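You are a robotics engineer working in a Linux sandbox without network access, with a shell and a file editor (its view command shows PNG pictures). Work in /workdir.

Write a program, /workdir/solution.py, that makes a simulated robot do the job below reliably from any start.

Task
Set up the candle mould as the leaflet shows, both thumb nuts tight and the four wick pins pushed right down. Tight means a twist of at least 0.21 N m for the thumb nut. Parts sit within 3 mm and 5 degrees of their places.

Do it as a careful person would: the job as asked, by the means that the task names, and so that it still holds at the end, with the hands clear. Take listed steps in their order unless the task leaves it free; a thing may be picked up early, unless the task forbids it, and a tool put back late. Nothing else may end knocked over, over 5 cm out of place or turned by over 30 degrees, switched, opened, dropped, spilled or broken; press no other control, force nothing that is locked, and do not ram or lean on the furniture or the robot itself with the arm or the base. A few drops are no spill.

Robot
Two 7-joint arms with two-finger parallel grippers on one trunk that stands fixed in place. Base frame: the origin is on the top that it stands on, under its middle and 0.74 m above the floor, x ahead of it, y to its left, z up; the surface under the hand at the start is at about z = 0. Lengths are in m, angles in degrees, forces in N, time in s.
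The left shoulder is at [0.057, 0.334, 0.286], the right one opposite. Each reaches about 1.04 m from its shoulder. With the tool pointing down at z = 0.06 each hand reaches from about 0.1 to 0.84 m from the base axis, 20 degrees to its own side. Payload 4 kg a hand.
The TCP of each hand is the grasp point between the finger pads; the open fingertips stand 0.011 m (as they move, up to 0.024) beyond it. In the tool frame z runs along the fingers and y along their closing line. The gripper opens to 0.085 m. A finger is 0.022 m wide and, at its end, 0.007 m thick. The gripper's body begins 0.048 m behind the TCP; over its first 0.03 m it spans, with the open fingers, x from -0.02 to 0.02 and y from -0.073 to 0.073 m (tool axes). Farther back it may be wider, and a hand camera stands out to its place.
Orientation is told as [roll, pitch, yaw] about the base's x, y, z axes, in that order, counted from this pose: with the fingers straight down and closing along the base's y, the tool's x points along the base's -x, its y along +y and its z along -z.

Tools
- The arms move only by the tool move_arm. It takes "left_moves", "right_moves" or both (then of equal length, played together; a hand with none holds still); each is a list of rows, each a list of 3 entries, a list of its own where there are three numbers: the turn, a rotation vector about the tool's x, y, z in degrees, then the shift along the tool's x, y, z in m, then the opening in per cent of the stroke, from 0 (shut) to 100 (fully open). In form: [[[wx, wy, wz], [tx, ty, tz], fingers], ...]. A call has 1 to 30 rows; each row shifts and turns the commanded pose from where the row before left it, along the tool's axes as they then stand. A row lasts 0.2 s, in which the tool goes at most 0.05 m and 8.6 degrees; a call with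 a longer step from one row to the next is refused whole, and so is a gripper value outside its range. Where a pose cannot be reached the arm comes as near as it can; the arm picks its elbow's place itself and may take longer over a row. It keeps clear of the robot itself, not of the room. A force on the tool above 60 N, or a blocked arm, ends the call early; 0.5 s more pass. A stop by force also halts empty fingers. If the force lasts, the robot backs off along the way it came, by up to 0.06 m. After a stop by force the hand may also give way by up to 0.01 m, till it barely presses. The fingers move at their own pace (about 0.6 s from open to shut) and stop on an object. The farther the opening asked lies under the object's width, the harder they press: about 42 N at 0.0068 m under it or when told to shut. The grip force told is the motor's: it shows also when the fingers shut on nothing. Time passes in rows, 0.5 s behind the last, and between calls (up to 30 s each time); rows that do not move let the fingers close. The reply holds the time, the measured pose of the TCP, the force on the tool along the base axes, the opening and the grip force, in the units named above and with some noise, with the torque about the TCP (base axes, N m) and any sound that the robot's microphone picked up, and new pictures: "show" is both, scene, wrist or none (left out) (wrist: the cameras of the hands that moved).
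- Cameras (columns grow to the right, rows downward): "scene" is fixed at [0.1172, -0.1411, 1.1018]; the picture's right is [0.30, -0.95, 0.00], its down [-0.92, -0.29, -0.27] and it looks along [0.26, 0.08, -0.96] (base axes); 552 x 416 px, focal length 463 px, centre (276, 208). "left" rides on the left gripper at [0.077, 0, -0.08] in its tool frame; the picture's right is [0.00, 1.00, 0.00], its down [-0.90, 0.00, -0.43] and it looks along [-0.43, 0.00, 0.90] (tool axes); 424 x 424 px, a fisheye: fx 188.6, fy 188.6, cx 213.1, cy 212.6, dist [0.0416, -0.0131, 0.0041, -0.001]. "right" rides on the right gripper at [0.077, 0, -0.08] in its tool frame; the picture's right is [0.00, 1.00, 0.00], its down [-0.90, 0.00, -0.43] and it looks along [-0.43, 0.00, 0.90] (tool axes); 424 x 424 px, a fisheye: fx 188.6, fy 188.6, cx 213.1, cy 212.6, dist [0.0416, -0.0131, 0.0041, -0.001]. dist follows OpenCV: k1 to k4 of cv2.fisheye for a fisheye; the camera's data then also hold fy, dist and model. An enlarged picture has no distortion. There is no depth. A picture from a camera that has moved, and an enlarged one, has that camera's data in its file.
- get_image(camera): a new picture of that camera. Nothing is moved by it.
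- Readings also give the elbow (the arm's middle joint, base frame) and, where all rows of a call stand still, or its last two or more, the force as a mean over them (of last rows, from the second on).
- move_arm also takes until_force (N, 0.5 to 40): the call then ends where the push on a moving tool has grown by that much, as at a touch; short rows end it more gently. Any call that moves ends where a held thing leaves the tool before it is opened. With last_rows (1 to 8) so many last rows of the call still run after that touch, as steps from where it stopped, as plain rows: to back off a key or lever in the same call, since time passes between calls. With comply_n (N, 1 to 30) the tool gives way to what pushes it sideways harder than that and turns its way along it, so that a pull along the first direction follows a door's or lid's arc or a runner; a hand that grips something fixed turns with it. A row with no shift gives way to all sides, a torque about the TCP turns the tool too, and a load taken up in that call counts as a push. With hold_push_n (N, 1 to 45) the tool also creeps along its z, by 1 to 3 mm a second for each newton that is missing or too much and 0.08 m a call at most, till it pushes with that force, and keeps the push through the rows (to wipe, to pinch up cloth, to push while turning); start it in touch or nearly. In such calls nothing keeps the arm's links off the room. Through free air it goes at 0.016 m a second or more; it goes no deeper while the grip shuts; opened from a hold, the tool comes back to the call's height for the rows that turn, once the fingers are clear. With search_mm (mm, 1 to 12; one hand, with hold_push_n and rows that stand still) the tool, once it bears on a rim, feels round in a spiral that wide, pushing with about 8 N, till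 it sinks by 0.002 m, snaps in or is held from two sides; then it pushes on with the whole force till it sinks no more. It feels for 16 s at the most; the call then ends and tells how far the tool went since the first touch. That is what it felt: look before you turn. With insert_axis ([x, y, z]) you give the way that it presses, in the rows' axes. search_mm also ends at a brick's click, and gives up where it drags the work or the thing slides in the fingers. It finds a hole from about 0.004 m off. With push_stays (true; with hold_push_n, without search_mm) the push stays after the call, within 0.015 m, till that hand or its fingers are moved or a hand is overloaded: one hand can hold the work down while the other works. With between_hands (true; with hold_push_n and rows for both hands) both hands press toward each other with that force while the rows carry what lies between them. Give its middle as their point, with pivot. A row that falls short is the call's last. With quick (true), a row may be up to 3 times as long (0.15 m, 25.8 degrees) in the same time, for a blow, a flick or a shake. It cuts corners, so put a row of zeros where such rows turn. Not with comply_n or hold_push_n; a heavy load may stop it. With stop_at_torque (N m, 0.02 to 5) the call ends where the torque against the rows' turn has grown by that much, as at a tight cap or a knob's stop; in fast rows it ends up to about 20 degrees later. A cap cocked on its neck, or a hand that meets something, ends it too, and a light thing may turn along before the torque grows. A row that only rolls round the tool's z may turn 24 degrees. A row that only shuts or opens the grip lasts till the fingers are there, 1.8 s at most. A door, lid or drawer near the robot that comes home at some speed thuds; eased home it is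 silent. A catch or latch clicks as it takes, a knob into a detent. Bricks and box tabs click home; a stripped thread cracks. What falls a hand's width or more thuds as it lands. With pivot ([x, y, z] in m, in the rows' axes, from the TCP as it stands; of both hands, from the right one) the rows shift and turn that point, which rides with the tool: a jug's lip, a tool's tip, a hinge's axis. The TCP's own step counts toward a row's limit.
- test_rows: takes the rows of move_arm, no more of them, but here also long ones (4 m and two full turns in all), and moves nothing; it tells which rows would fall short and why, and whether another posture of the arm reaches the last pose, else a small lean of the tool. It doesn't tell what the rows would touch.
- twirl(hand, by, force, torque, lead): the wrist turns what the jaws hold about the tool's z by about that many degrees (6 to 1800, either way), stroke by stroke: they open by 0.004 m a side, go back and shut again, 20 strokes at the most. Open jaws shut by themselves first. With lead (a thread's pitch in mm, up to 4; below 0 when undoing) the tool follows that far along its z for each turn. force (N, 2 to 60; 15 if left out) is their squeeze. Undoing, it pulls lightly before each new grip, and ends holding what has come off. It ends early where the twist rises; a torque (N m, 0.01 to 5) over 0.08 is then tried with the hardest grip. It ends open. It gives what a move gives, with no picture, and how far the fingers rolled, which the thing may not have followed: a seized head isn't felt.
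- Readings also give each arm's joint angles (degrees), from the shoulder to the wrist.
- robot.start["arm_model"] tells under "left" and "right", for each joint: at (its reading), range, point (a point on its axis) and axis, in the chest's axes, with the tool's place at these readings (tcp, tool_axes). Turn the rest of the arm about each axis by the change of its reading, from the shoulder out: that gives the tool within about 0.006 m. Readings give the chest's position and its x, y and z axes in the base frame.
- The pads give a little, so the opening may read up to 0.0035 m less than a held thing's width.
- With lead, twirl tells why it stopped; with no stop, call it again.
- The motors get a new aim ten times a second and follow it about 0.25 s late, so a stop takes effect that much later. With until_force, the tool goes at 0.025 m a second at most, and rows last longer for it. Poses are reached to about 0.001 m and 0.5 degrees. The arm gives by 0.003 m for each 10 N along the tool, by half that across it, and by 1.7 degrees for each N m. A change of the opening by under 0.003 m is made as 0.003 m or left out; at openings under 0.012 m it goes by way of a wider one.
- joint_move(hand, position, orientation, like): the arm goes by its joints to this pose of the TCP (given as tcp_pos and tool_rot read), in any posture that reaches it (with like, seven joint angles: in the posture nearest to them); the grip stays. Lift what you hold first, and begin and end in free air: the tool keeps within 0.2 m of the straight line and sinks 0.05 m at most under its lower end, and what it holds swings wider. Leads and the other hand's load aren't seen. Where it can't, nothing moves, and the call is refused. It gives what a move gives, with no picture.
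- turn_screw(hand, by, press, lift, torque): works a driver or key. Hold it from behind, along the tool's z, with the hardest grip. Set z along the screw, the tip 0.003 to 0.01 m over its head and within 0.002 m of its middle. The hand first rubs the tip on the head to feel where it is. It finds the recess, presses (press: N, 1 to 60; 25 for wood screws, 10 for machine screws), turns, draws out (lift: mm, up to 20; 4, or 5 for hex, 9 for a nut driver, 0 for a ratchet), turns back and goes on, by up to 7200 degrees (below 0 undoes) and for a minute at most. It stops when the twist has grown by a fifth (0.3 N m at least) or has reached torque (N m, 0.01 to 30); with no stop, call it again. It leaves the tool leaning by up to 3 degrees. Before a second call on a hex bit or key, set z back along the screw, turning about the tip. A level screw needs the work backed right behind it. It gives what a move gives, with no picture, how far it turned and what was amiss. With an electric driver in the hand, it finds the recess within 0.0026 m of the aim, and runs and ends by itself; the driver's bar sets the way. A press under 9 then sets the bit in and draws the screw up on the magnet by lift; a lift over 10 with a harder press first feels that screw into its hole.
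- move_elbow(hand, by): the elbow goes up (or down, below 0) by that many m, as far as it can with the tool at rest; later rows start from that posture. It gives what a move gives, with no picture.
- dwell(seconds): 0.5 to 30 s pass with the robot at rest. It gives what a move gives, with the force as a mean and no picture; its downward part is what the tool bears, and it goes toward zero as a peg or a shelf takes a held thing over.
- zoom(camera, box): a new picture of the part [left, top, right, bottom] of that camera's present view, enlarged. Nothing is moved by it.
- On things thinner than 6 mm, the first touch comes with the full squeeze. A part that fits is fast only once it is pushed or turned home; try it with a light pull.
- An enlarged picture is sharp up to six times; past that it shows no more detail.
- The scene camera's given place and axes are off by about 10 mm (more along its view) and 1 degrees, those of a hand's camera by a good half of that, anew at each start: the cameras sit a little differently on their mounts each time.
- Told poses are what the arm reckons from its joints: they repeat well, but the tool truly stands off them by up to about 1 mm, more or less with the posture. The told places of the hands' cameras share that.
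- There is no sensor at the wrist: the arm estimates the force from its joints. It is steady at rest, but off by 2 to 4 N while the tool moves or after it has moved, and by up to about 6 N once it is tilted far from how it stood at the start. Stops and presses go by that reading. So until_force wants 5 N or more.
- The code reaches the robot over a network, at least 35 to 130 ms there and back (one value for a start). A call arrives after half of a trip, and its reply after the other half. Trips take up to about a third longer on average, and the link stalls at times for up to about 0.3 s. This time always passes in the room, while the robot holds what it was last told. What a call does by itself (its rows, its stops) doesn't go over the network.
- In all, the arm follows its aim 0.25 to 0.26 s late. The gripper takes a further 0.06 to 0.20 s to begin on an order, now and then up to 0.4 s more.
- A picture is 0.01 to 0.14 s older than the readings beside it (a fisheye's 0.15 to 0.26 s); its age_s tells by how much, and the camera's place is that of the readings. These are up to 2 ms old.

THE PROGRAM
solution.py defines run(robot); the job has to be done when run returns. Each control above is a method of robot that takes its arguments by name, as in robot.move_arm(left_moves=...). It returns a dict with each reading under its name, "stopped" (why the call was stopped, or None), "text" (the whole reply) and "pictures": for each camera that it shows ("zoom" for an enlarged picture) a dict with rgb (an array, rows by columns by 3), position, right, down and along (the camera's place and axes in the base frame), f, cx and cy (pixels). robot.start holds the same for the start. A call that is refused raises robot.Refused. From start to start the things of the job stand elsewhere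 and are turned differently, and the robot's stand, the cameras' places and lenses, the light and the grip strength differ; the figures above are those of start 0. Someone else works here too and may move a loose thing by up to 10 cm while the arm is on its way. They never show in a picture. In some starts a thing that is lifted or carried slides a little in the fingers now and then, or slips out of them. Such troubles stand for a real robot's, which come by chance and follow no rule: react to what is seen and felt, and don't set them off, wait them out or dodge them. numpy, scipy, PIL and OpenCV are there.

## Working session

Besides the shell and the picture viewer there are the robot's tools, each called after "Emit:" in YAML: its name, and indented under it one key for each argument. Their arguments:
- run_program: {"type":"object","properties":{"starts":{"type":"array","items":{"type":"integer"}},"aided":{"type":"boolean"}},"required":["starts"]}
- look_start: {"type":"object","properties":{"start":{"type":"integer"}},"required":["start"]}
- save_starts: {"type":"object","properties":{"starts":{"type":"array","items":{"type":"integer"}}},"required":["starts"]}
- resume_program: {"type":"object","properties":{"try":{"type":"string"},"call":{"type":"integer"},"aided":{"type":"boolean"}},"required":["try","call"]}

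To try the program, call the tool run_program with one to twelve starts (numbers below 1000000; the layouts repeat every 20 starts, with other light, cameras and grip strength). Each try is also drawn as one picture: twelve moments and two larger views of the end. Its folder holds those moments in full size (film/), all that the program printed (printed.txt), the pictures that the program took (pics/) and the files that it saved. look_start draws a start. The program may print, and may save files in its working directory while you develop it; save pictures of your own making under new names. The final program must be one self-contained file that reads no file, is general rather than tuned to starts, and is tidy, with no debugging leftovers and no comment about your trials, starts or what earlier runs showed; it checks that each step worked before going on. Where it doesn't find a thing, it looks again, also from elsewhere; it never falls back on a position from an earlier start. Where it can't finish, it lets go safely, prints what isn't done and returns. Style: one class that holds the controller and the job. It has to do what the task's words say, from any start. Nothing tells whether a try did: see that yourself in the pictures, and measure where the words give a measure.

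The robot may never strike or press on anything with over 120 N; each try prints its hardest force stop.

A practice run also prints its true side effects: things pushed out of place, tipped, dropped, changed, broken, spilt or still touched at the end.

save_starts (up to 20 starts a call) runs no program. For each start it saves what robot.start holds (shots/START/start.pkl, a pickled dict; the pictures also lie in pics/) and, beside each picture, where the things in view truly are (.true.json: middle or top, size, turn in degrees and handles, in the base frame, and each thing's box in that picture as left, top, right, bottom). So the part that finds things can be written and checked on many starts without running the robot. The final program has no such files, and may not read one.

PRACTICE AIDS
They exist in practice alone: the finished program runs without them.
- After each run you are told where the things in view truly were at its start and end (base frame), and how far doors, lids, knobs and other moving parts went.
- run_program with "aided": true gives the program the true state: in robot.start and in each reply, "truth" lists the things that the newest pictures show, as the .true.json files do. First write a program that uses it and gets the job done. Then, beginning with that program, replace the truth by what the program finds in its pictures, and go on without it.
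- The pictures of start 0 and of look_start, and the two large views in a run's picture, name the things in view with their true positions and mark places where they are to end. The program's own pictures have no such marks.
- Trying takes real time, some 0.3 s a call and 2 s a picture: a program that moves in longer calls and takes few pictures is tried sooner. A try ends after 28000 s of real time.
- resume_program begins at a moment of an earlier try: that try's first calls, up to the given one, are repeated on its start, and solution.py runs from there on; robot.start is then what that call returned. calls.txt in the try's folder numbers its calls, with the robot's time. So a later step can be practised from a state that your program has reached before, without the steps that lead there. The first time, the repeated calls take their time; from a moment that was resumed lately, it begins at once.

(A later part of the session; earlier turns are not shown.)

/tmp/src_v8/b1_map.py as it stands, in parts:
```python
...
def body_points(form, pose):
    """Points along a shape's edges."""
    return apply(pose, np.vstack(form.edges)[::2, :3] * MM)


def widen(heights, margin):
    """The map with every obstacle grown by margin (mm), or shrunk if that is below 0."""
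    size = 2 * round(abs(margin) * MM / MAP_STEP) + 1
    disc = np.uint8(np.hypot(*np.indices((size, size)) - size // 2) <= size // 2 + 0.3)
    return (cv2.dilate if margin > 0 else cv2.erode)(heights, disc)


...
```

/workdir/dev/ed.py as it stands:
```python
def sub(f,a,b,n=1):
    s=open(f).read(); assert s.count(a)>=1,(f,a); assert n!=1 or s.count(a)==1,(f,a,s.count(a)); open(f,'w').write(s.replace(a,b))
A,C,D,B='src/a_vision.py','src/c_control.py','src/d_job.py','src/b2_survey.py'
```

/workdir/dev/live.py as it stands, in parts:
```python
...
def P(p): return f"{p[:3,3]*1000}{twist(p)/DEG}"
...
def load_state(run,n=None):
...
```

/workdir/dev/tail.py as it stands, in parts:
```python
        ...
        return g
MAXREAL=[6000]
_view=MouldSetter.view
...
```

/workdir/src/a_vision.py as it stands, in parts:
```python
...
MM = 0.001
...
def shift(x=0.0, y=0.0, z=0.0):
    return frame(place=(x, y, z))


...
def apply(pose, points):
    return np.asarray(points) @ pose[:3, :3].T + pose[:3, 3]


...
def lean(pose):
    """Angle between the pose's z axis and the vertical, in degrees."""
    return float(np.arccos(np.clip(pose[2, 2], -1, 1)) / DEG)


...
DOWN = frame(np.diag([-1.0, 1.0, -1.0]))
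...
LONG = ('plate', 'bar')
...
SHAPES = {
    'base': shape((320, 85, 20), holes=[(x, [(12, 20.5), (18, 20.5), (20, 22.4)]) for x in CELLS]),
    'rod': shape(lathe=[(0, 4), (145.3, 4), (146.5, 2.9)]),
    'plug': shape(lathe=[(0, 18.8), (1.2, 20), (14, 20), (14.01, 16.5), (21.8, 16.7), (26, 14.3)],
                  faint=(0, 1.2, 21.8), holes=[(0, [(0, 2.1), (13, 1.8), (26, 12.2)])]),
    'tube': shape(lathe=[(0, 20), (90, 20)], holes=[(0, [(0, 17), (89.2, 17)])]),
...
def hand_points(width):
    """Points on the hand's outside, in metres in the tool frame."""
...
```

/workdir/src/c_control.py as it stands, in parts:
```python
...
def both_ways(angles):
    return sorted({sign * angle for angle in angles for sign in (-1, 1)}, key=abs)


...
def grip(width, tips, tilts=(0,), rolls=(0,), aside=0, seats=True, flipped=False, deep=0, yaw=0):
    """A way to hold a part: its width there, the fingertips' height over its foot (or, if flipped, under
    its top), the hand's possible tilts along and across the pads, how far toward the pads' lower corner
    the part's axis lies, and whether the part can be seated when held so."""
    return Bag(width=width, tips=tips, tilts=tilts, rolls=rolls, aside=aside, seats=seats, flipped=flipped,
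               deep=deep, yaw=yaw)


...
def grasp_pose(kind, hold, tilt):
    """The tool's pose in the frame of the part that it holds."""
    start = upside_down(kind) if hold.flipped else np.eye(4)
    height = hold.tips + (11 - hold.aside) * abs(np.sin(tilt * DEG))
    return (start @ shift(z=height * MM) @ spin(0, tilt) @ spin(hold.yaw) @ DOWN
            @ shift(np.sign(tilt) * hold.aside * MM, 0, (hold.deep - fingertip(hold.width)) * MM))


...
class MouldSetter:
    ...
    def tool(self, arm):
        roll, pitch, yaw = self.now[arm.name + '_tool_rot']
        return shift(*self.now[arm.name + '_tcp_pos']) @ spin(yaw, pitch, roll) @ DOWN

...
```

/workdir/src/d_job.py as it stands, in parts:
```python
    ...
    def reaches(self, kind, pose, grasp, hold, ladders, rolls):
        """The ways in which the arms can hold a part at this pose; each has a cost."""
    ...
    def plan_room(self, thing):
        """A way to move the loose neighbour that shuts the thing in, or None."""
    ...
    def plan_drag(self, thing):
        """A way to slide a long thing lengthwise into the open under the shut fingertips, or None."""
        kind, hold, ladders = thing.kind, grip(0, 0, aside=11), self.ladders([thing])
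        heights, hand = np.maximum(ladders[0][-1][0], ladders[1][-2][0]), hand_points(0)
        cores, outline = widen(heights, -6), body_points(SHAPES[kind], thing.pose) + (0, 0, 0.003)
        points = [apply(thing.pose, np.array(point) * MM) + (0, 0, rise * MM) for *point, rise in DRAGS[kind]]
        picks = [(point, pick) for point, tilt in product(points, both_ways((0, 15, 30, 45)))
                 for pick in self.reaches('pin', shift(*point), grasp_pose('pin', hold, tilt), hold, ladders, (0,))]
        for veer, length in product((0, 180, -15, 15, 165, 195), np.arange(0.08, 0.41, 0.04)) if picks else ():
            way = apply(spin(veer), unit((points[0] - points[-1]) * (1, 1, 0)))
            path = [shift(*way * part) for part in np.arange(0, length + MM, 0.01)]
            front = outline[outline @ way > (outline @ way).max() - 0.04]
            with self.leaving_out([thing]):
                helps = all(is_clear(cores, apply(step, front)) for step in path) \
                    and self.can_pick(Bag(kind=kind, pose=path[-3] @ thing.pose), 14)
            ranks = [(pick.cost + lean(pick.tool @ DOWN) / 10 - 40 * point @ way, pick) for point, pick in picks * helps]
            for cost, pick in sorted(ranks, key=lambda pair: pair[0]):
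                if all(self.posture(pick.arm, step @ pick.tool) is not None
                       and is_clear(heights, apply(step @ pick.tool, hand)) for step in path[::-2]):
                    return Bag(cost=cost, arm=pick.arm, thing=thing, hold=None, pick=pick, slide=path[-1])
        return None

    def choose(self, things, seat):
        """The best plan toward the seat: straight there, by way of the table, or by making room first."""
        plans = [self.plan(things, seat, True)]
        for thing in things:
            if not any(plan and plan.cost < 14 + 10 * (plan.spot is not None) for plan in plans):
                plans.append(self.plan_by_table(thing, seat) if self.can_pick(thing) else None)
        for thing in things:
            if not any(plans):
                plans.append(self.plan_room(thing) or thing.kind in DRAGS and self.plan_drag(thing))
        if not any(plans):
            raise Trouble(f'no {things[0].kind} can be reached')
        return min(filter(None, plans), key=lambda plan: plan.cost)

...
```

```bash
cd /workdir && cat src/c_control.py
```

```text
# ----------------------------------------------------------------- the job

# Clearances in mm with their costs: from measured things, and from the generous outlines of the rest.
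MARGINS = ((14, 0.0), (9, 1.0), (6, 2.5), (4, 5.0), (2, 12.0))
CLUTTER_MARGINS = ((12, 0.0), (6, 1.0), (2, 2.5), (-2, 5.0), (-6, 9.0), (-10, 15.0), (-16, 25.0))
WRIST = 0.31
MAST = (-0.05, 0.0)
SAFE_HEIGHT = 0.2
FINGER_ROOM = 6
NUT_TORQUES = (0.34, 0.34, 0.3, 0.27, 0.24, 0.22)
THREAD_PITCH = 1.25
PIN_PUSH = 45
DRAG_PUSH = 10
TRIES = 14
STILL = np.zeros((2, 3))
# Places that a hand may pass through on its way: how far out from its shoulder, and how high (m).
STOPS = (*product((0.4, 0.27, 0.52), (0.32, 0.42)), (0.15, 0.43))
# Places to look from: the arm's side, then how far ahead and to the left of the mould's guide bar (m).
STATIONS = ((-1, -0.06, -0.42), (1, -0.06, 0.4), (1, -0.22, 0.15), (-1, -0.22, -0.15), (1, -0.3, 0.42),
            (1, -0.1, 0.08), (1, 0.04, 0.26), (-1, 0.02, -0.22), (-1, -0.3, -0.36), (1, -0.34, 0.0), (-1, -0.3, -0.05))

# The parts in the leaflet's order, all in mm: their places along the mould, the height of their feet
# there, how far above that they first meet the mould, how far they are tried in from there, by how much
# they may miss and still slide in, and the aim's likely errors (along, across and in degrees).
SEATS = {
    'plug': Bag(places=CELLS, height=12, entry=8, probe=6, play=2.5, scatter=(1.5, 1.5, 0)),
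    'tube': Bag(places=CELLS, height=26, entry=12, probe=6, play=3, scatter=(1.8, 1.5, 0)),
    'plate': Bag(places=(0,), height=111, entry=55.5, probe=8, play=1.5, scatter=(0.9, 0.9, 0.2)),
    'spacer': Bag(places=RODS, height=124, entry=42.5, probe=6, play=1.8, scatter=(1.2, 1.2, 0)),
    'bar': Bag(places=(0,), height=144, entry=22.5, probe=8, play=1.5, scatter=(0.9, 0.9, 0.2)),
    'nut': Bag(places=RODS, height=154, entry=12.5, probe=6, play=1.5, scatter=(1.2, 1.2, 0)),
    'pin': Bag(places=CELLS, height=19, entry=135, probe=11, play=3.2, scatter=(2.2, 1.2, 0)),
}
# How far above their seats parts stand till they are screwed or pressed down (mm).
PROUD = {'nut': 6, 'pin': 7}
STEPS = [(kind, place) for kind, seat in SEATS.items() for place in seat.places]
# Where the long parts may be pressed to drag them: points on the axis, and how far the top is above them (mm).
DRAGS = {'plate': ((-125, 0, 6.5, 7), (125, 0, 6.5, 7)), 'bar': ((-125, 0, 5, 5), (125, 0, 5, 5)),
         'pin': ((0, 0, 20, 1.5), (0, 0, 50, 1.5), (0, 0, 80, 1.5), (0, 0, 112, 1.5))}
# How far round a part the stand that it comes on may reach, and how high it is at most (m).
STANDS = {'pin': (0.05, 0.07), 'plate': (0.16, 0.02), 'bar': (0.12, 0.02)}


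def seat_pose(kind, place):
    return shift(place * MM, 0, SEATS[kind].height * MM)


def mouths(kind):
    """The points of a part that have to find their way on to or into the mould."""
    return np.outer(RODS if kind in LONG else (0,), (MM, 0, 0))


def mast_gap(elbow, tool):
    """How near the forearm comes to the robot's mast."""
    return norm(np.linspace(elbow, apply(tool, (0, 0, -WRIST)), 8)[:, :2] - MAST, axis=1).min()


def both_ways(angles):
    return sorted({sign * angle for angle in angles for sign in (-1, 1)}, key=abs)


def either_end(thing):
    """The moves that leave a thing as it lies but for which end counts as its foot."""
    return [np.eye(4)] + [upside_down(thing.kind)] * (thing.kind in REVERSIBLE and lean(thing.pose) > 20)


def grip(width, tips, tilts=(0,), rolls=(0,), aside=0, seats=True, flipped=False, deep=0, yaw=0):
    """A way to hold a part: its width there, the fingertips' height over its foot (or, if flipped, under
    its top), the hand's possible tilts along and across the pads, how far toward the pads' lower corner
    the part's axis lies, and whether the part can be seated when held so."""
    return Bag(width=width, tips=tips, tilts=tilts, rolls=rolls, aside=aside, seats=seats, flipped=flipped,
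               deep=deep, yaw=yaw)


def side_grip(width, middle, deep, by_ends=False):
    """A way to lift a lying part: the pads' middle is so far along its axis, and they reach so deep past it."""
    return grip(width, middle - 11, (90,), seats=False, deep=deep, yaw=90 * by_ends)


def grasp_pose(kind, hold, tilt):
    """The tool's pose in the frame of the part that it holds."""
    start = upside_down(kind) if hold.flipped else np.eye(4)
    height = hold.tips + (11 - hold.aside) * abs(np.sin(tilt * DEG))
    return (start @ shift(z=height * MM) @ spin(0, tilt) @ spin(hold.yaw) @ DOWN
            @ shift(np.sign(tilt) * hold.aside * MM, 0, (hold.deep - fingertip(hold.width)) * MM))


GRIPS = {
    'plug': [grip(33, 15), grip(40, 3, seats=False), grip(40, 3, (15, 30, 45, 60), aside=6, seats=False),
             grip(40, 9, (30, 45, 60), aside=6, seats=False, flipped=True), side_grip(40, 7, 7)],
    'tube': [grip(40, 62, (0, 15, 30)), grip(40, 55, (45, 60, 75), aside=6), side_grip(40, 45, 7)],
    'plate': [grip(54, 2.5, (0, 10, 20, 30), (0, 6))],
    'spacer': [grip(20, 4, (0, 15)), grip(20, 3, (30, 45, 60), aside=3),
               side_grip(20, 10, 4), side_grip(20, 10, 4, by_ends=True)],
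    'bar': [grip(20, 1, (0, 10, 20), (0, 7, 14, 21))],
    'nut': [grip(30, 5), grip(30, 2, (15, 30, 45, 60), aside=6, seats=False),
            grip(30, 2, (30, 45, 60), aside=6, seats=False, flipped=True),
            side_grip(30, 10, 6), side_grip(16, 8, 8, by_ends=True)],
    'pin': [grip(14, 138, (0, 15)), grip(14, 135, (60, 75), aside=3), side_grip(14, 145, 3.5),
            side_grip(3, 110, 2.5), side_grip(3, 70, 2), side_grip(3, 35, 1.5)],
}


# What is raised when a step didn't work, but may on another try.
Trouble = RuntimeError


class MouldSetter:
    """Drives the two arms and does the job."""

    def __init__(self, robot):
        self.robot = robot
        self.now = dict(robot.start)
        self.arms = [self.describe_arm('left', 1), self.describe_arm('right', -1)]
        self.bench = np.eye(4)
        self.leaflet = self.wall = self.base = None
        self.clutter = np.zeros(MAP_SIZE, np.float32)
        self.table = np.zeros(MAP_SIZE, bool)
        self.loose, self.rests, self.built, self.placed = [], [], [], None
        self.lost, self.looked_at, self.failed = [], [], []

    # ---------------------------------------------------------- readings

    def call(self, control, **arguments):
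        try:
            reply = getattr(self.robot, control)(**arguments)
        except self.robot.Refused as refusal:
            raise Trouble(f'{control} was refused: {refusal}') from None
        self.now.update(reply)
        return reply

    def tool(self, arm):
        roll, pitch, yaw = self.now[arm.name + '_tool_rot']
        return shift(*self.now[arm.name + '_tcp_pos']) @ spin(yaw, pitch, roll) @ DOWN

    def width(self, arm):
        return self.now[arm.name + '_width'] / MM

    def joints(self, arm):
        return np.radians(self.now[arm.name + '_joint angles'])

    # -------------------------------------------------------- kinematics

    def describe_arm(self, name, side):
        model, lens = self.now['arm_model'][name], self.now['pictures'][name]
        arm = Bag(name=name, side=side, parked=False, held=None, plan=None, opening=85.0,
                  lens=Bag(f=lens['f'], centre=np.array([lens['cx'], lens['cy']]) - 0.5, dist=lens['dist']),
                  at=np.radians(model['at']), limits=np.radians(model['range']),
                  points=np.array(model['point']) + self.now['chest position'],
                  axes=unit(np.array(model['axis'])))
        arm.cross = np.cross(np.eye(3), arm.axes[:, None])
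        arm.tool = self.tool(arm)
        arm.mount = inv(arm.tool) @ camera_pose(lens)
        return arm

    @staticmethod
    def forward(arm, joints):
        """The tool's pose, and a point on each joint's axis with that axis."""
        angles = (joints - arm.at)[:, None, None]
        turns = np.eye(3) + np.sin(angles) * arm.cross + (1 - np.cos(angles)) * arm.cross @ arm.cross
        rotation, place = np.eye(3), np.zeros(3)
        points, axes = np.zeros((7, 3)), np.zeros((7, 3))
        for k in range(7):
            points[k], axes[k] = rotation @ arm.points[k] + place, rotation @ arm.axes[k]
            rotation = rotation @ turns[k]
            place = points[k] - rotation @ arm.points[k]
        return frame(rotation, place) @ arm.tool, points, axes

    def posture(self, arm, pose):
        """Elbow-up joint angles for the pose, or None where it isn't well within reach."""
        def angle(start, end, axis):
            return np.arctan2(np.cross(start, end) @ axis, start @ end)

        upper, fore = 0.421, 0.314
        wrist = apply(pose, (0, 0, -WRIST))
        aim = wrist - arm.points[1]
        if not 0.255 < norm(aim) < 0.722:
            return None
        for _ in range(3):
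            reach = min(norm(aim), upper + fore - MM)
            rise = np.arccos((upper ** 2 + reach ** 2 - fore ** 2) / (2 * upper * reach))
            bend = np.arccos((reach ** 2 - upper ** 2 - fore ** 2) / (2 * upper * fore))
            joints = np.array([np.arctan2(aim[1], aim[0]) * arm.axes[0, 2],
                               np.arccos(unit(aim)[2]) - rise, 0, bend, 0, 0, 0])
            straight, points, axes = self.forward(arm, joints)
            aim = aim + wrist - apply(straight, (0, 0, -WRIST))
        hinge = unit(np.cross(straight[:3, 2], pose[:3, 2]))
        joints[4:6] = angle(axes[5], hinge, axes[4]), angle(straight[:3, 2], pose[:3, 2], hinge)
        bent, _, axes = self.forward(arm, joints)
        joints[6] = angle(bent[:3, 0], pose[:3, 0], axes[6])
        spare = np.array([10, 5, 0, 2, 60, 3, 8]) * DEG
        free = ((joints > arm.limits[:, 0] + spare) & (joints < arm.limits[:, 1] - spare)).all()
        return joints if free and mast_gap(points[3], pose) > 0.1 else None

    # ---------------------------------------------------------- the room

    def assembly(self):
        """The shapes of the mould as far as it is built, in the base's frame."""
        return group('base') + [(SHAPES[kind], seat_pose(kind, place)) for kind, place in self.built]

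    def scene(self):
        """Every known part that rests somewhere, with its pose."""
        parts = bodies(self.loose)
        if self.base is not None:
            parts += [(form, self.base @ place) for form, place in self.assembly()]
        return parts

    @contextmanager
    def leaving_out(self, things):
        """Treats these loose things as gone for a while."""
        loose = self.loose
        self.loose = [thing for thing in loose if all(thing is not other for other in things)]
        try:
            yield
        finally:
            self.loose = loose

    def stand(self):
        """Outlines of the robot's own mast and of the feet of its arms."""
        def post(x, y, radius, top):
            return np.vstack([circle(x, z, radius)[::4, :3] for z in (0, top)]) * MM + (0, y * MM, 0)

        feet = [post(*arm.points[0, :2] / MM, 50, 350) for arm in self.arms]
        block = corners(shape((174, 50, 111)), shift(-0.013))
        return feet + [block, post(0, 0, 50, 35), post(-5, 0, 20, 900), post(-65, 0, 45, 900)]

    def height_map(self, goal=None):
        """Heights of all measured things, but for the rod that a part is to go on at the goal."""
        heights = np.zeros(MAP_SIZE, np.float32)
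        parts = [(form, pose) for form, pose in self.scene()
                 if goal is None or form is not SHAPES['rod'] or apart(pose, goal) > MM]
        for points in self.stand() + [body_points(form, pose) for form, pose in parts]:
            raise_map(heights, points, points[:, 2].max())
        if self.leaflet is not None:
            back, side, _ = np.moveaxis(apply(inv(self.leaflet), MAP_POINTS) / MM, 2, 0)
            # Farther to the right, the leaflets of other kits may lean along the same line.
            leaning = (abs(side) < 214) | (side < -400)
            heights = np.maximum(heights, leaning * np.clip((back + 3) * 1.85, 0, 272) * MM)
        if self.wall is not None:
            heights[apply(inv(self.wall), MAP_POINTS)[..., 0] > -0.015] = 2.0
        return heights.astype(np.float32)

    @staticmethod
    def hover(pose, hang=0.0):
        """The pose lifted till the fingers, or a load that hangs so far below, pass over the parts."""
        return at_height(pose, max(pose[2, 3] + 0.03, SAFE_HEIGHT + max(hang, 0.025)))

    def way_is_free(self, arm, start, end, points, heights):
        """Tells whether the points, which ride on the tool, pass over the heights in a joint move."""
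        pose, chain, _ = self.forward(arm, start)
        least_gap, way = min(0.085, mast_gap(chain[3], pose) - 0.01), np.linspace(start, end, 34)[1:-1]
        for joints in way.reshape(4, 8, 7).swapaxes(0, 1).reshape(-1, 7)[::-1]:
            pose, chain, _ = self.forward(arm, joints)
            if not is_clear(heights, apply(pose, points)) or mast_gap(chain[3], pose) < least_gap:
                return False
        return True

    def route(self, arm, goal, detour):
        """The fewest postures by way of which the arm gets freely to the goal; a detour has one at least."""
        start, end = self.joints(arm), self.posture(arm, goal)
        if end is None:
            raise Trouble(f'a pose is out of reach of the {arm.name} arm')
        stops = []
        for (out, height), part in product(STOPS, (0.5, 0, 1, 0.25, 0.75)):
            stops.append(self.posture(arm, shift(arm.points[1, 0] + out, arm.points[1, 1], height) @ spin(180) @ DOWN))
            stops[-1][[0, 6]] = (start + part * (end - start))[[0, 6]]
        lifts = [self.posture(arm, shift(z=rise) @ pose) for rise in (0.06, 0.12) for pose in (self.tool(arm), goal)]
        stops += [joints for joints in lifts if joints is not None]
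        stops.sort(key=lambda joints: np.random.rand() if detour else norm(joints - start) + norm(joints - end))
        heights, points = self.height_map(), hand_points(self.width(arm))[::3]
        if arm.held:
            points = np.vstack([points, body_points(SHAPES[arm.held.kind], arm.held.in_hand)])
        for margin, clutter_margin in ((14, 14), (4, 4), (2, -16), (-6, -40)):
            grown = np.maximum(widen(heights, margin), widen(self.clutter, clutter_margin))
            unreached, routes = dict(enumerate(stops)), [[start]]
            for route in routes:
                if len(route) > detour and self.way_is_free(arm, route[-1], end, points, grown):
                    return route[1:] + [end]
                for k, joints in list(unreached.items()):
                    if self.way_is_free(arm, route[-1], joints, points, grown):
                        routes.append(route + [unreached.pop(k)])
        raise Trouble(f'there is no free way for the {arm.name} arm')

    # ------------------------------------------------------------ motion

    def check_grip(self, arm):
        """Notes where the held part has gone if it has slipped out: perhaps on to its seat."""
        thing, tool = arm.held, self.tool(arm)
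        if thing and (self.width(arm) < max(thing.width - 6, 0.8) or 'left the tool' in (self.now['stopped'] or '')):
            arm.held = None
            if arm.plan.spot is None and apart(tool, arm.plan.put.tool) < 0.04:
                self.placed = thing.kind
            self.lost.append((thing.kind, shift(*tool[:2, 3], 0.012)))
            raise Trouble(f'the {thing.kind} has slipped out')

    def send(self, arm, rows, **options):
        """Plays rows of turn and shift; returns why they were stopped, or None."""
        rows = [[np.degrees(turning).tolist(), list(map(float, way)), arm.opening / 0.85]
                for turning, way in rows]
        for first in range(0, len(rows), 30):
            reply = self.call('move_arm', **{arm.name + '_moves': rows[first:first + 30]}, **options)
            self.check_grip(arm)
            if 'blocked' in (reply['stopped'] or ''):
                raise Trouble(f'the {arm.name} arm is blocked')
            if reply['stopped']:
                return reply['stopped']
        return None

    def move(self, arm, goal, step=0.04, rest=2, **options):
        """Goes straight to the goal, reckoned from the measured pose, and lets the arm settle."""
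        change = inv(self.tool(arm)) @ goal
        turning = twist(change)
        count = int(max(norm(change[:3, 3]) / step, norm(turning) / 0.13)) + 1
        rows = [(turning / count, turn(-turning * k / count) @ change[:3, 3] / count) for k in range(count)]
        return self.send(arm, rows + [STILL] * rest, **options)

    def feel(self, arm, goal, force=9, step=0.005):
        """Goes slowly toward the goal and stops at a touch; returns how far it stays short (mm)."""
        self.move(arm, goal, step, until_force=force)
        return norm(self.tool(arm)[:3, 3] - goal[:3, 3]) / MM

    def fingers(self, arm, opening):
        arm.opening = float(np.clip(opening, 0, 85))
        self.send(arm, [STILL])

    def glide(self, arm, end, goal=None, halvings=3):
        """Moves the joints evenly to the end posture, in pieces where the robot wants that; tells if it could."""
        start = self.joints(arm)
        poses = np.array([self.forward(arm, joints)[0] for joints in np.linspace(start, end, 15)])
        path, goal = poses[:, :3, 3], poses[-1] if goal is None else goal
        bulge = norm(path - np.linspace(path[0], path[-1], 15), axis=1).max()
        if bulge < 0.16 and path[:, 2].min() > path[[0, -1], 2].min() - 0.04:
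            orientation = Rotation.from_matrix((goal @ DOWN)[:3, :3]).as_euler('xyz', degrees=True)
            with suppress(self.robot.Refused):
                self.now.update(self.robot.joint_move(hand=arm.name, position=goal[:3, 3].tolist(),
                                                      orientation=orientation.tolist(), like=np.degrees(end).tolist()))
                arm.parked = False
                self.check_grip(arm)
                if self.now['stopped']:
                    raise Trouble(f'the {arm.name} arm was stopped on its way')
                return True
        return halvings > 0 and self.glide(arm, (start + end) / 2, None, halvings - 1) \
            and self.glide(arm, end, goal, halvings - 1)

    def swing(self, arm, goal):
        """Goes by the joints to a pose in free air."""
        for detour in (False, True):
            *stops, end = self.route(arm, goal, detour)
            if all(self.glide(arm, joints) for joints in stops) and self.glide(arm, end, goal):
                return self.call('dwell', seconds=0.5)
        raise Trouble(f'the {arm.name} arm refuses the way')

    def park(self, arm):
        """Turns the arm aside, along the wall and high above the table; where it can't, draws it in."""
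        shoulder = shift(*arm.points[1, :2], 0.42)
        aside = frame(self.bench[:3, :3]) @ shift(y=0.26 * arm.side)
        for place in () if arm.parked else (aside, shift(0.15, 0, 0.01), shift(0.1, -0.12 * arm.side, 0.01)):
            with suppress(Trouble):
                self.swing(arm, shoulder @ place @ spin(180) @ DOWN)
                arm.parked = place is aside
                return

    def travel(self, arm, goal):
        self.park(self.arms[arm is self.arms[0]])
        self.swing(arm, goal)

    def go_over(self, spot, views=()):
        """Brings an open hand upright over this spot, for a view unlike the given ones; returns its arm."""
        heights, options = widen(np.maximum(self.height_map(), self.clutter), 12), []
        for arm, yaw, tilt in product(self.arms, range(0, 360, 30), (0, -20, -40)):
            pose = self.hover(shift(*spot[:2, 3]) @ spin(yaw, tilt) @ DOWN)
            low, high = self.posture(arm, shift(z=-0.04) @ pose), self.posture(arm, pose)
            if low is not None and high is not None and is_clear(heights, apply(pose, hand_points(85))):
                cost = abs(high - self.joints(arm)).max() + abs(high[6]) + arm.parked - tilt
                cost += sum(max(0, 0.12 - apart(pose @ arm.mount, view.pose)) * 200 for view in views)
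                options.append((cost, arm, pose))
        if not options:
            raise Trouble('no hand can get over a place')
        _, arm, pose = min(options, key=lambda option: option[0])
        self.travel(arm, pose)
        self.fingers(arm, 85)
        return arm

    def rise(self, arm):
        """Lifts the hand straight up to where it can travel."""
        here = self.tool(arm)
        hang = here[2, 3] - underside(arm.held.kind, here @ arm.held.in_hand) if arm.held else 0
        if here[2, 3] < SAFE_HEIGHT + max(hang, 0.025) - 0.005:
            self.move(arm, shift(z=0.02) @ here, step=0.01, rest=0)
            self.move(arm, self.hover(here, hang), step=0.03, rest=0)

    # ----------------------------------------------------------- looking

    def view(self, arm, box=None):
        """The hand camera's whole picture, or an enlarged one of the box."""
        if box is None:
            picture = self.robot.get_image(camera=arm.name)['pictures'][arm.name]
        else:
            picture = self.robot.zoom(camera=arm.name, box=box)['pictures']['zoom']
        view = make_view(picture, self.tool(arm) @ arm.mount)
        view.tool, view.boxes = self.tool(arm), finger_boxes(self.width(arm))
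        view.dist = arm.lens.dist if box is None else None
        return view

    def zoom(self, arm, points, pad):
        """An enlarged picture of the points and of pad (m) round them."""
        points = np.atleast_2d(points)
        eye = Bag(pose=self.tool(arm) @ arm.mount, **vars(arm.lens))
        pixels = project(eye, points)
        border = pad * eye.f / norm(points - eye.pose[:3, 3], axis=1).min()
        limit = 0.9 * eye.centre.min()
        low = np.clip(pixels.min(0) - border, eye.centre - limit, eye.centre + limit)
        high = np.clip(pixels.max(0) + border, eye.centre - limit, eye.centre + limit)
        half = np.clip((high - low).max() / 2, 30, 150)
        middle = np.clip((low + high) / 2, eye.centre - limit + half, eye.centre + limit - half)
        return self.view(arm, np.rint([*(middle - half), *(middle + half)]).astype(int).tolist())

    def calibrate(self, arm):
        """Finds how the camera really sits on the hand from its views of the finger pads; tells if it did."""
        shots = []
        for opening in (85, 51):
            self.fingers(arm, opening)
            self.call('dwell', seconds=0.5)
            pads = finger_pads(self.width(arm))
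            points = body_points(pads, np.eye(4))
            for side in (-1, 1):
                view = self.zoom(arm, apply(self.tool(arm), points[points[:, 1] * side > 0]), 0.011)
                view.boxes = None
                shots.append((view, pads))
        self.fingers(arm, 85)

        def sights(offset):
            return [sight(view, [(pads, view.tool @ offset)], view.tool @ offset) for view, pads in shots]

        rough = search(sights(np.eye(4)), np.array([16, 16, 28, 0, 0, 0]) * UNITS, np.array([1, 1, 2, 1, 1, 1]) * UNITS)
        fits = []
        for seam in (0, -1.55, 1.55):
            offset = rough @ shift(y=seam * MM)
            for _ in range(2):
                found = fit(sights(offset), np.array([8, 8, 12, 0.7, 0.7, 0.7]) * UNITS, offset)
                offset = offset @ found.change
            fits.append((found.match, offset))
        match, offset = max(fits, key=lambda pair: pair[0])
        if match > 0.6:
            arm.mount = inv(offset) @ arm.mount
        return match > 0.8
```

```bash
cd /workdir && cp -r src /tmp/src_v9 && cat > /tmp/e.py <<'EOF'
exec(open('dev/ed.py').read())
sub(D,'''        """A way to slide a long thing lengthwise into the open under the shut fingertips, or None."""
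        kind, hold, ladders = thing.kind, grip(0, 0, aside=11), self.ladders([thing])
        heights, hand = np.maximum(ladders[0][-1][0], ladders[1][-2][0]), hand_points(0)
        cores, outline = widen(heights, -6), body_points(SHAPES[kind], thing.pose) + (0, 0, 0.003)
        points = [apply(thing.pose, np.array(point) * MM) + (0, 0, rise * MM) for *point, rise in DRAGS[kind]]
        picks = [(point, pick) for point, tilt in product(points, both_ways((0, 15, 30, 45)))
                 for pick in self.reaches('pin', shift(*point), grasp_pose('pin', hold, tilt), hold, ladders, (0,))]
        for veer, length in product((0, 180, -15, 15, 165, 195), np.arange(0.08, 0.41, 0.04)) if picks else ():
''','''        """A way to slide a long thing that lies flat into the open under the shut fingertips, or None."""
        kind, hold, ladders = thing.kind, grip(0, 0, aside=11), self.ladders([thing])
        heights, hand, top = np.maximum(ladders[0][-1][0], ladders[1][-2][0]), hand_points(0), SHAPES[kind].size[2] * MM
        cores, outline = widen(heights, -6), body_points(SHAPES[kind], thing.pose) + (0, 0, 0.003)
        hand[hand[:, 2] < -0.03, 2] += top
        points = [apply(thing.pose, (x, 0, top)) for x in (-0.125, 0.125)]
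        picks = [(point, pick) for point, tilt in product(points, both_ways((0, 15, 30)))
                 for pick in self.reaches('pin', shift(*point), grasp_pose('pin', hold, tilt), hold, ladders, (0,))]
        for veer, length in product((0, 180, -15, 15, 165, 195), np.arange(0.08, 0.41, 0.04)) if picks else ():
''')
sub(D,'''                plans.append(self.plan_room(thing) or thing.kind in DRAGS and self.plan_drag(thing))
''','''                plans.append(self.plan_room(thing) or thing.kind in LONG and lean(thing.pose) < 3 and self.plan_drag(thing))
''')
sub(C,'''# Where the long parts may be pressed to drag them: points on the axis, and how far the top is above them (mm).
DRAGS = {'plate': ((-125, 0, 6.5, 7), (125, 0, 6.5, 7)), 'bar': ((-125, 0, 5, 5), (125, 0, 5, 5)),
         'pin': ((0, 0, 20, 1.5), (0, 0, 50, 1.5), (0, 0, 80, 1.5), (0, 0, 112, 1.5))}
''','')
EOF
python /tmp/e.py; grep -n "def hand_points" -B2 -A28 src/*.py | cut -c1-170; sed -i 's/MAXREAL=\[6000\]/MAXREAL=[9000]/' dev/tail.py; cat build.sh; cat dev/t42.py
```

```text
src/a_vision.py-228-
src/a_vision.py-229-@lru_cache(maxsize=32)
src/a_vision.py:230:def hand_points(width):
src/a_vision.py-231-    """Points on the hand's outside, in metres in the tool frame."""
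src/a_vision.py-232-    others = [[[-55, -19, -120], [-30, 19, -79]], [[30, -20, -125], [99, 20, -79]],
src/a_vision.py-233-              [[-45, -46, -165], [80, 46, -138]]]
src/a_vision.py-234-    points = []
src/a_vision.py-235-    for low, high in list(finger_boxes(width)) + others:
src/a_vision.py-236-        axes = [np.linspace(a, b, int((b - a) / 5) + 2) for a, b in zip(low, high)]
src/a_vision.py-237-        grid = np.stack(np.meshgrid(*axes), -1).reshape(-1, 3)
src/a_vision.py-238-        points.append(grid[((grid == low) | (grid == high)).any(1)])
src/a_vision.py-239-    for z in np.arange(-80, -360, -8):
src/a_vision.py-240-        radius = np.interp(-z, [80, 100, 165, 170, 280, 300], [30, 38, 38, 46, 46, 52])
src/a_vision.py-241-        points += [circle(0, z, r)[::4, :3] for r in (radius, radius - 6)]
src/a_vision.py-242-    return np.vstack(points) * MM
src/a_vision.py-243-
src/a_vision.py-244-
src/a_vision.py-245-# ------------------------------------------------------------------ vision
src/a_vision.py-246-
src/a_vision.py-247-def camera_pose(picture):
src/a_vision.py-248-    left, _, right = np.linalg.svd(np.column_stack([picture['right'], picture['down'], picture['along']]))
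src/a_vision.py-249-    return frame(left @ right, picture['position'])
src/a_vision.py-250-
src/a_vision.py-251-
src/a_vision.py-252-def make_view(picture, pose):
src/a_vision.py-253-    """A picture, taken from this pose, with its colour gradients and their noise."""
src/a_vision.py-254-    smooth = cv2.GaussianBlur(picture['rgb'].astype(np.float32), (0, 0), 1.0)
src/a_vision.py-255-    gx, gy = (cv2.Sobel(smooth, cv2.CV_32F, *order, scale=16) for order in ((1, 0), (0, 1)))
src/a_vision.py-256-    noise = max(32.0, float(np.median(np.sqrt((gx ** 2 + gy ** 2).sum(2)))))
src/a_vision.py-257-    return Bag(pose=pose, f=picture['f'], centre=np.array([picture['cx'], picture['cy']]) - 0.5, dist=None,
src/a_vision.py-258-               rgb=np.uint8(smooth), gx=np.int16(gx), gy=np.int16(gy), noise=noise)
#!/bin/sh
cat src/*.py "$@" > solution.py && python -c "import ast;ast.parse(open('solution.py').read())"
exec(open('/workdir/dev/live.py').read())
def tryit(s,kind,x,things=None):
    seat=shift(z=PROUD.get(kind,0)*MM)@s.base@seat_pose(kind,x)
    things=things or [t for t in s.loose if t.kind==kind]
    for k in range(5):
        t0=time.process_time()
        try: p=s.choose(things,seat)
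        except Trouble as e: print('   ',e,f'{time.process_time()-t0:.0f}s'); return
        if p.hold is None:
            print('    DRAG',p.arm.name,p.cost,P(p.pick.tool),'lean',round(lean(p.pick.tool@DOWN)),p.slide[:3,3]*1000,f'{time.process_time()-t0:.0f}s',flush=True); p.thing.pose=p.slide@p.thing.pose; continue
        print('   ',p.arm.name,f'cost {p.cost:.1f} pick {p.pick.cost:.1f} w{p.hold.width} tips {p.hold.tips} tilt {p.tilt} yaw {p.hold.yaw}',p.thing.kind,p.spot is not None and (p.spot[:3,3]*1000,round(lean(p.spot))),f'{time.process_time()-t0:.0f}s',flush=True)
        if p.spot is None: return
        p.thing.pose=p.spot@p.put.turned
w=sys.argv[1:]
if '136' in w:
    s=load_state('021_start136',675); tryit(s,'nut',137.5)
if '145' in w:
    s=load_state('021_start145'); tryit(s,'plate',0)
if '148' in w:
    s=load_state('021_start148',679); s.arms[0].held=s.arms[1].held=None; charts=[]
    stack=[body_points(form,s.base@place) for form,place in s.assembly()[1:]]
    for n in (689,699,712,722,736,746,759,772,782,794):
        charts.append(load_chart(f'runs/021_start148/chart{n:04d}.pkl')); charts[-1].seen&=past_outlines(charts[-1],stack)
        if len(charts)>1:
            s.find_missing(charts,'bar'); print(n,[(P(t.pose),round(t.evidence,2)) for t in s.loose if t.kind=='bar'])
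            if not s.missing('bar'): break
    tryit(s,'bar',0)
if '142' in w:
    s=load_state('021_start142',sorted(int(f[-8:-4]) for f in glob.glob('runs/021_start142/state*') if int(f[-8:-4])<955)[-1])
    vs,kind,p0,scr,T=pickle.load(open('runs/021_start142/t0955.pkl','rb'))
    th=Bag(kind=kind,pose=p0.copy(),askew=True); print(triangulate([mkv(d) for d in vs],th,[(SHAPES[k],p) for k,p in scr]),P(th.pose))
    s.loose=[th]; s.clutter[around(hub(th),.025)]=0; tryit(s,'pin',-30,[th])
    if 'pic' in w:
        im=np.ascontiguousarray(map_pic(s,.25,.7,-.4,.15)); cv2.imwrite('v/a.png',cv2.resize(im,None,fx=4,fy=4,interpolation=0))
        lad=s.ladders([th])
        for hold in GRIPS['pin']:
            for tilt in both_ways(hold.tilts):
                g=grasp_pose('pin',hold,tilt); best=None
                for yaw in range(0,360,10):
                    tool=th.pose@spin(yaw)@g; pts=apply(tool,np.vstack([hand_points(hold.width),hand_points(hold.width+12)]))
                    d=[(pts[:,2]-l[-1][0][tuple(map_cells(pts).T)]) for l in lad]; n=sum((x<-.0005).sum() for x in d)
                    if best is None or n<best[0]: best=(n,yaw,round(lean(tool@DOWN)),[pts[x.argmin()]*1000 for x in d],[(x<-.0005).sum() for x in d],[s.posture(a,tool) is not None for a in s.arms])
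                print(hold.width,hold.tips,tilt,best)
    if 'dbg' in w:
        thing=th; kind='pin'; ladders=s.ladders([thing]); heights=np.maximum(ladders[0][-1][0], ladders[1][-2][0]); hand=hand_points(0); hold=grip(0,0,aside=11)
        cores, outline = widen(heights, -6), body_points(SHAPES[kind], thing.pose) + (0, 0, 0.003)
        ends = [apply(thing.pose, np.array(point) * MM) + (0, 0, rise * MM) for *point, rise in DRAGS.get(kind, ())]
        for veer, (head, tail),length in product((0, -15, 15), permutations(ends), np.arange(0.08, 0.41, 0.08)):
            way = apply(spin(veer), unit((head - tail) * (1, 1, 0)))
            path = [shift(*way * part) for part in np.arange(0, length + MM, 0.01)]
            front = outline[norm(outline - head, axis=1) < 0.045]
            with s.leaving_out([thing]):
                a=all(is_clear(cores, apply(step, front)) for step in path)
                p=Bag(kind=kind, pose=path[-3] @ thing.pose)
                print(veer,head*1000,length,a,a and (s.can_pick(p,14),s.can_pick(p)))
        for tilt in both_ways((0,15,30,45)): print(tilt,[(p.arm.name[0],p.cost,round(heading(p.tool@DOWN))) for p in s.reaches('pin', shift(*ends[0]), grasp_pose('pin', hold, tilt), hold, ladders, (0,))][:6])
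```

```bash
cd /workdir && cat > /tmp/e.py <<'EOF'
exec(open('dev/ed.py').read())
sub(D,'''        hand[hand[:, 2] < -0.03, 2] += top
''','''        hand = hand + np.outer(hand[:, 2] < -0.03, (0, 0, top))  # The hand sinks if it slides off the thing.
''')
EOF
python /tmp/e.py; sh build.sh dev/tail.py && (timeout 500 python dev/t42.py 145 148 > /tmp/o1.txt 2>&1 &  timeout 550 python dev/mock.py 019_start132 3 0.25 > /tmp/o2.txt 2>&1; wait); cut -c1-200 /tmp/o1.txt; tail -8 /tmp/o2.txt | cut -c1-200
```

```text
    no plate can be reached 2s
699 []
712 []
722 []
736 []
746 []
759 [('[433.6  67.1   3.6][-0.7  0.7 92.7]', np.float64(1.9))]
    DRAG left 12.131017912620534 [430.4 192.5  38.2][  13.1 -149.5    3.5] lean 30 [  36.4 -114.3    0. ] 7s
    left cost 5.1 pick 4.5 w20 tips 1 tilt 0 yaw 0 bar False 1s
  File "<string>", line 1540, in seek
AttributeError: 'types.SimpleNamespace' object has no attribute 'seen'
SLIP bar [407.8 292.1] 0.0002902365806772751

!! ('bar', 0) the bar has slipped out
Stopped: 'types.SimpleNamespace' object has no attribute 'seen'. Not done: 1 x bar, 2 x nut, 4 x pin

built 11 {'locate': 25, 'look_in_hand': 47, 'locate_base': 20, 'inspect': 12}
```

```bash
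cd /workdir && cat > /tmp/t.py <<'EOF'
exec(open('/workdir/dev/live.py').read())
s=load_state('021_start145'); th=[t for t in s.loose if t.kind=='plate'][0]
print(P(th.pose),lean(th.pose),P(s.base), s.leaflet is not None and P(s.leaflet))
bw=both_ways
for tl in ((0,15,30),(0,15,30,45)):
    both_ways=lambda a: bw(tl if a==(0,15,30) else a)
    p=s.plan_drag(th); print(tl,p and (P(p.pick.tool),lean(p.pick.tool@DOWN),p.slide[:3,3]))
EOF
python /tmp/t.py; grep -n "chart" dev/mock.py | cut -c1-200
```

```text
[269.3  -7.4  13.8][-13.4 -17.3  92.6] 19.582263417306915 [324.2 -11.   -0.6][ 0.  -0.  95.4] [493.9 -44.8  -0. ][0.  0.  0.2]
(0, 15, 30) ('[256.4 116.5  54.2][ 61.6 169.1   0. ]', 8.537736462515939e-07, array([-0. ,  0.2,  0. ]))
(0, 15, 30, 45) ('[256.4 116.5  54.2][ 61.6 169.1   0. ]', 8.537736462515939e-07, array([-0. ,  0.2,  0. ]))
49:s.chart=lambda a: Bag(whole=Bag(tool=s.tool(a)))
58:def find_things(charts,kind,count,known=()):
60:def suspects(charts,kind,anywhere):
65:def find_missing(charts,kind): suspects(charts,kind,0); fm(charts,kind)
```

```bash
cd /workdir && sed -i 's/s.chart=lambda a: Bag(whole=Bag(tool=s.tool(a)))/s.chart=lambda a: Bag(whole=Bag(tool=s.tool(a)),seen=True); past_outlines=lambda c,o: True/' dev/mock.py && (timeout 550 python dev/mock.py 019_start132 3 0.25 > /tmp/o2.txt 2>&1 & timeout 550 python dev/mock.py 021_start139 5 0.2 > /tmp/o1.txt 2>&1; wait); tail -6 /tmp/o2.txt | cut -c1-200; tail -6 /tmp/o1.txt | cut -c1-200
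```

```text
!! ('pin', -30) the pin has slipped out

!! ('pin', -30) the pin is not on its seat
 r0   r1   Tr40/-90pin[ 200.  -474.7] lean 88 [31s] l14/-60pin[ 233.1 -197.5] lean 88 [25s]
built 18 {'locate': 45, 'look_in_hand': 81, 'locate_base': 32, 'inspect': 31, 'identify': 1, 'triangulate': 8}

!! ('spacer', 137.5) the mould is not where it was
 l0   r1   r1  
!! ('nut', 137.5) the mould is not where it was
 r0   r1   r1   r4/-15  
built 18 {'locate': 41, 'look_in_hand': 81, 'locate_base': 27, 'inspect': 26}
```

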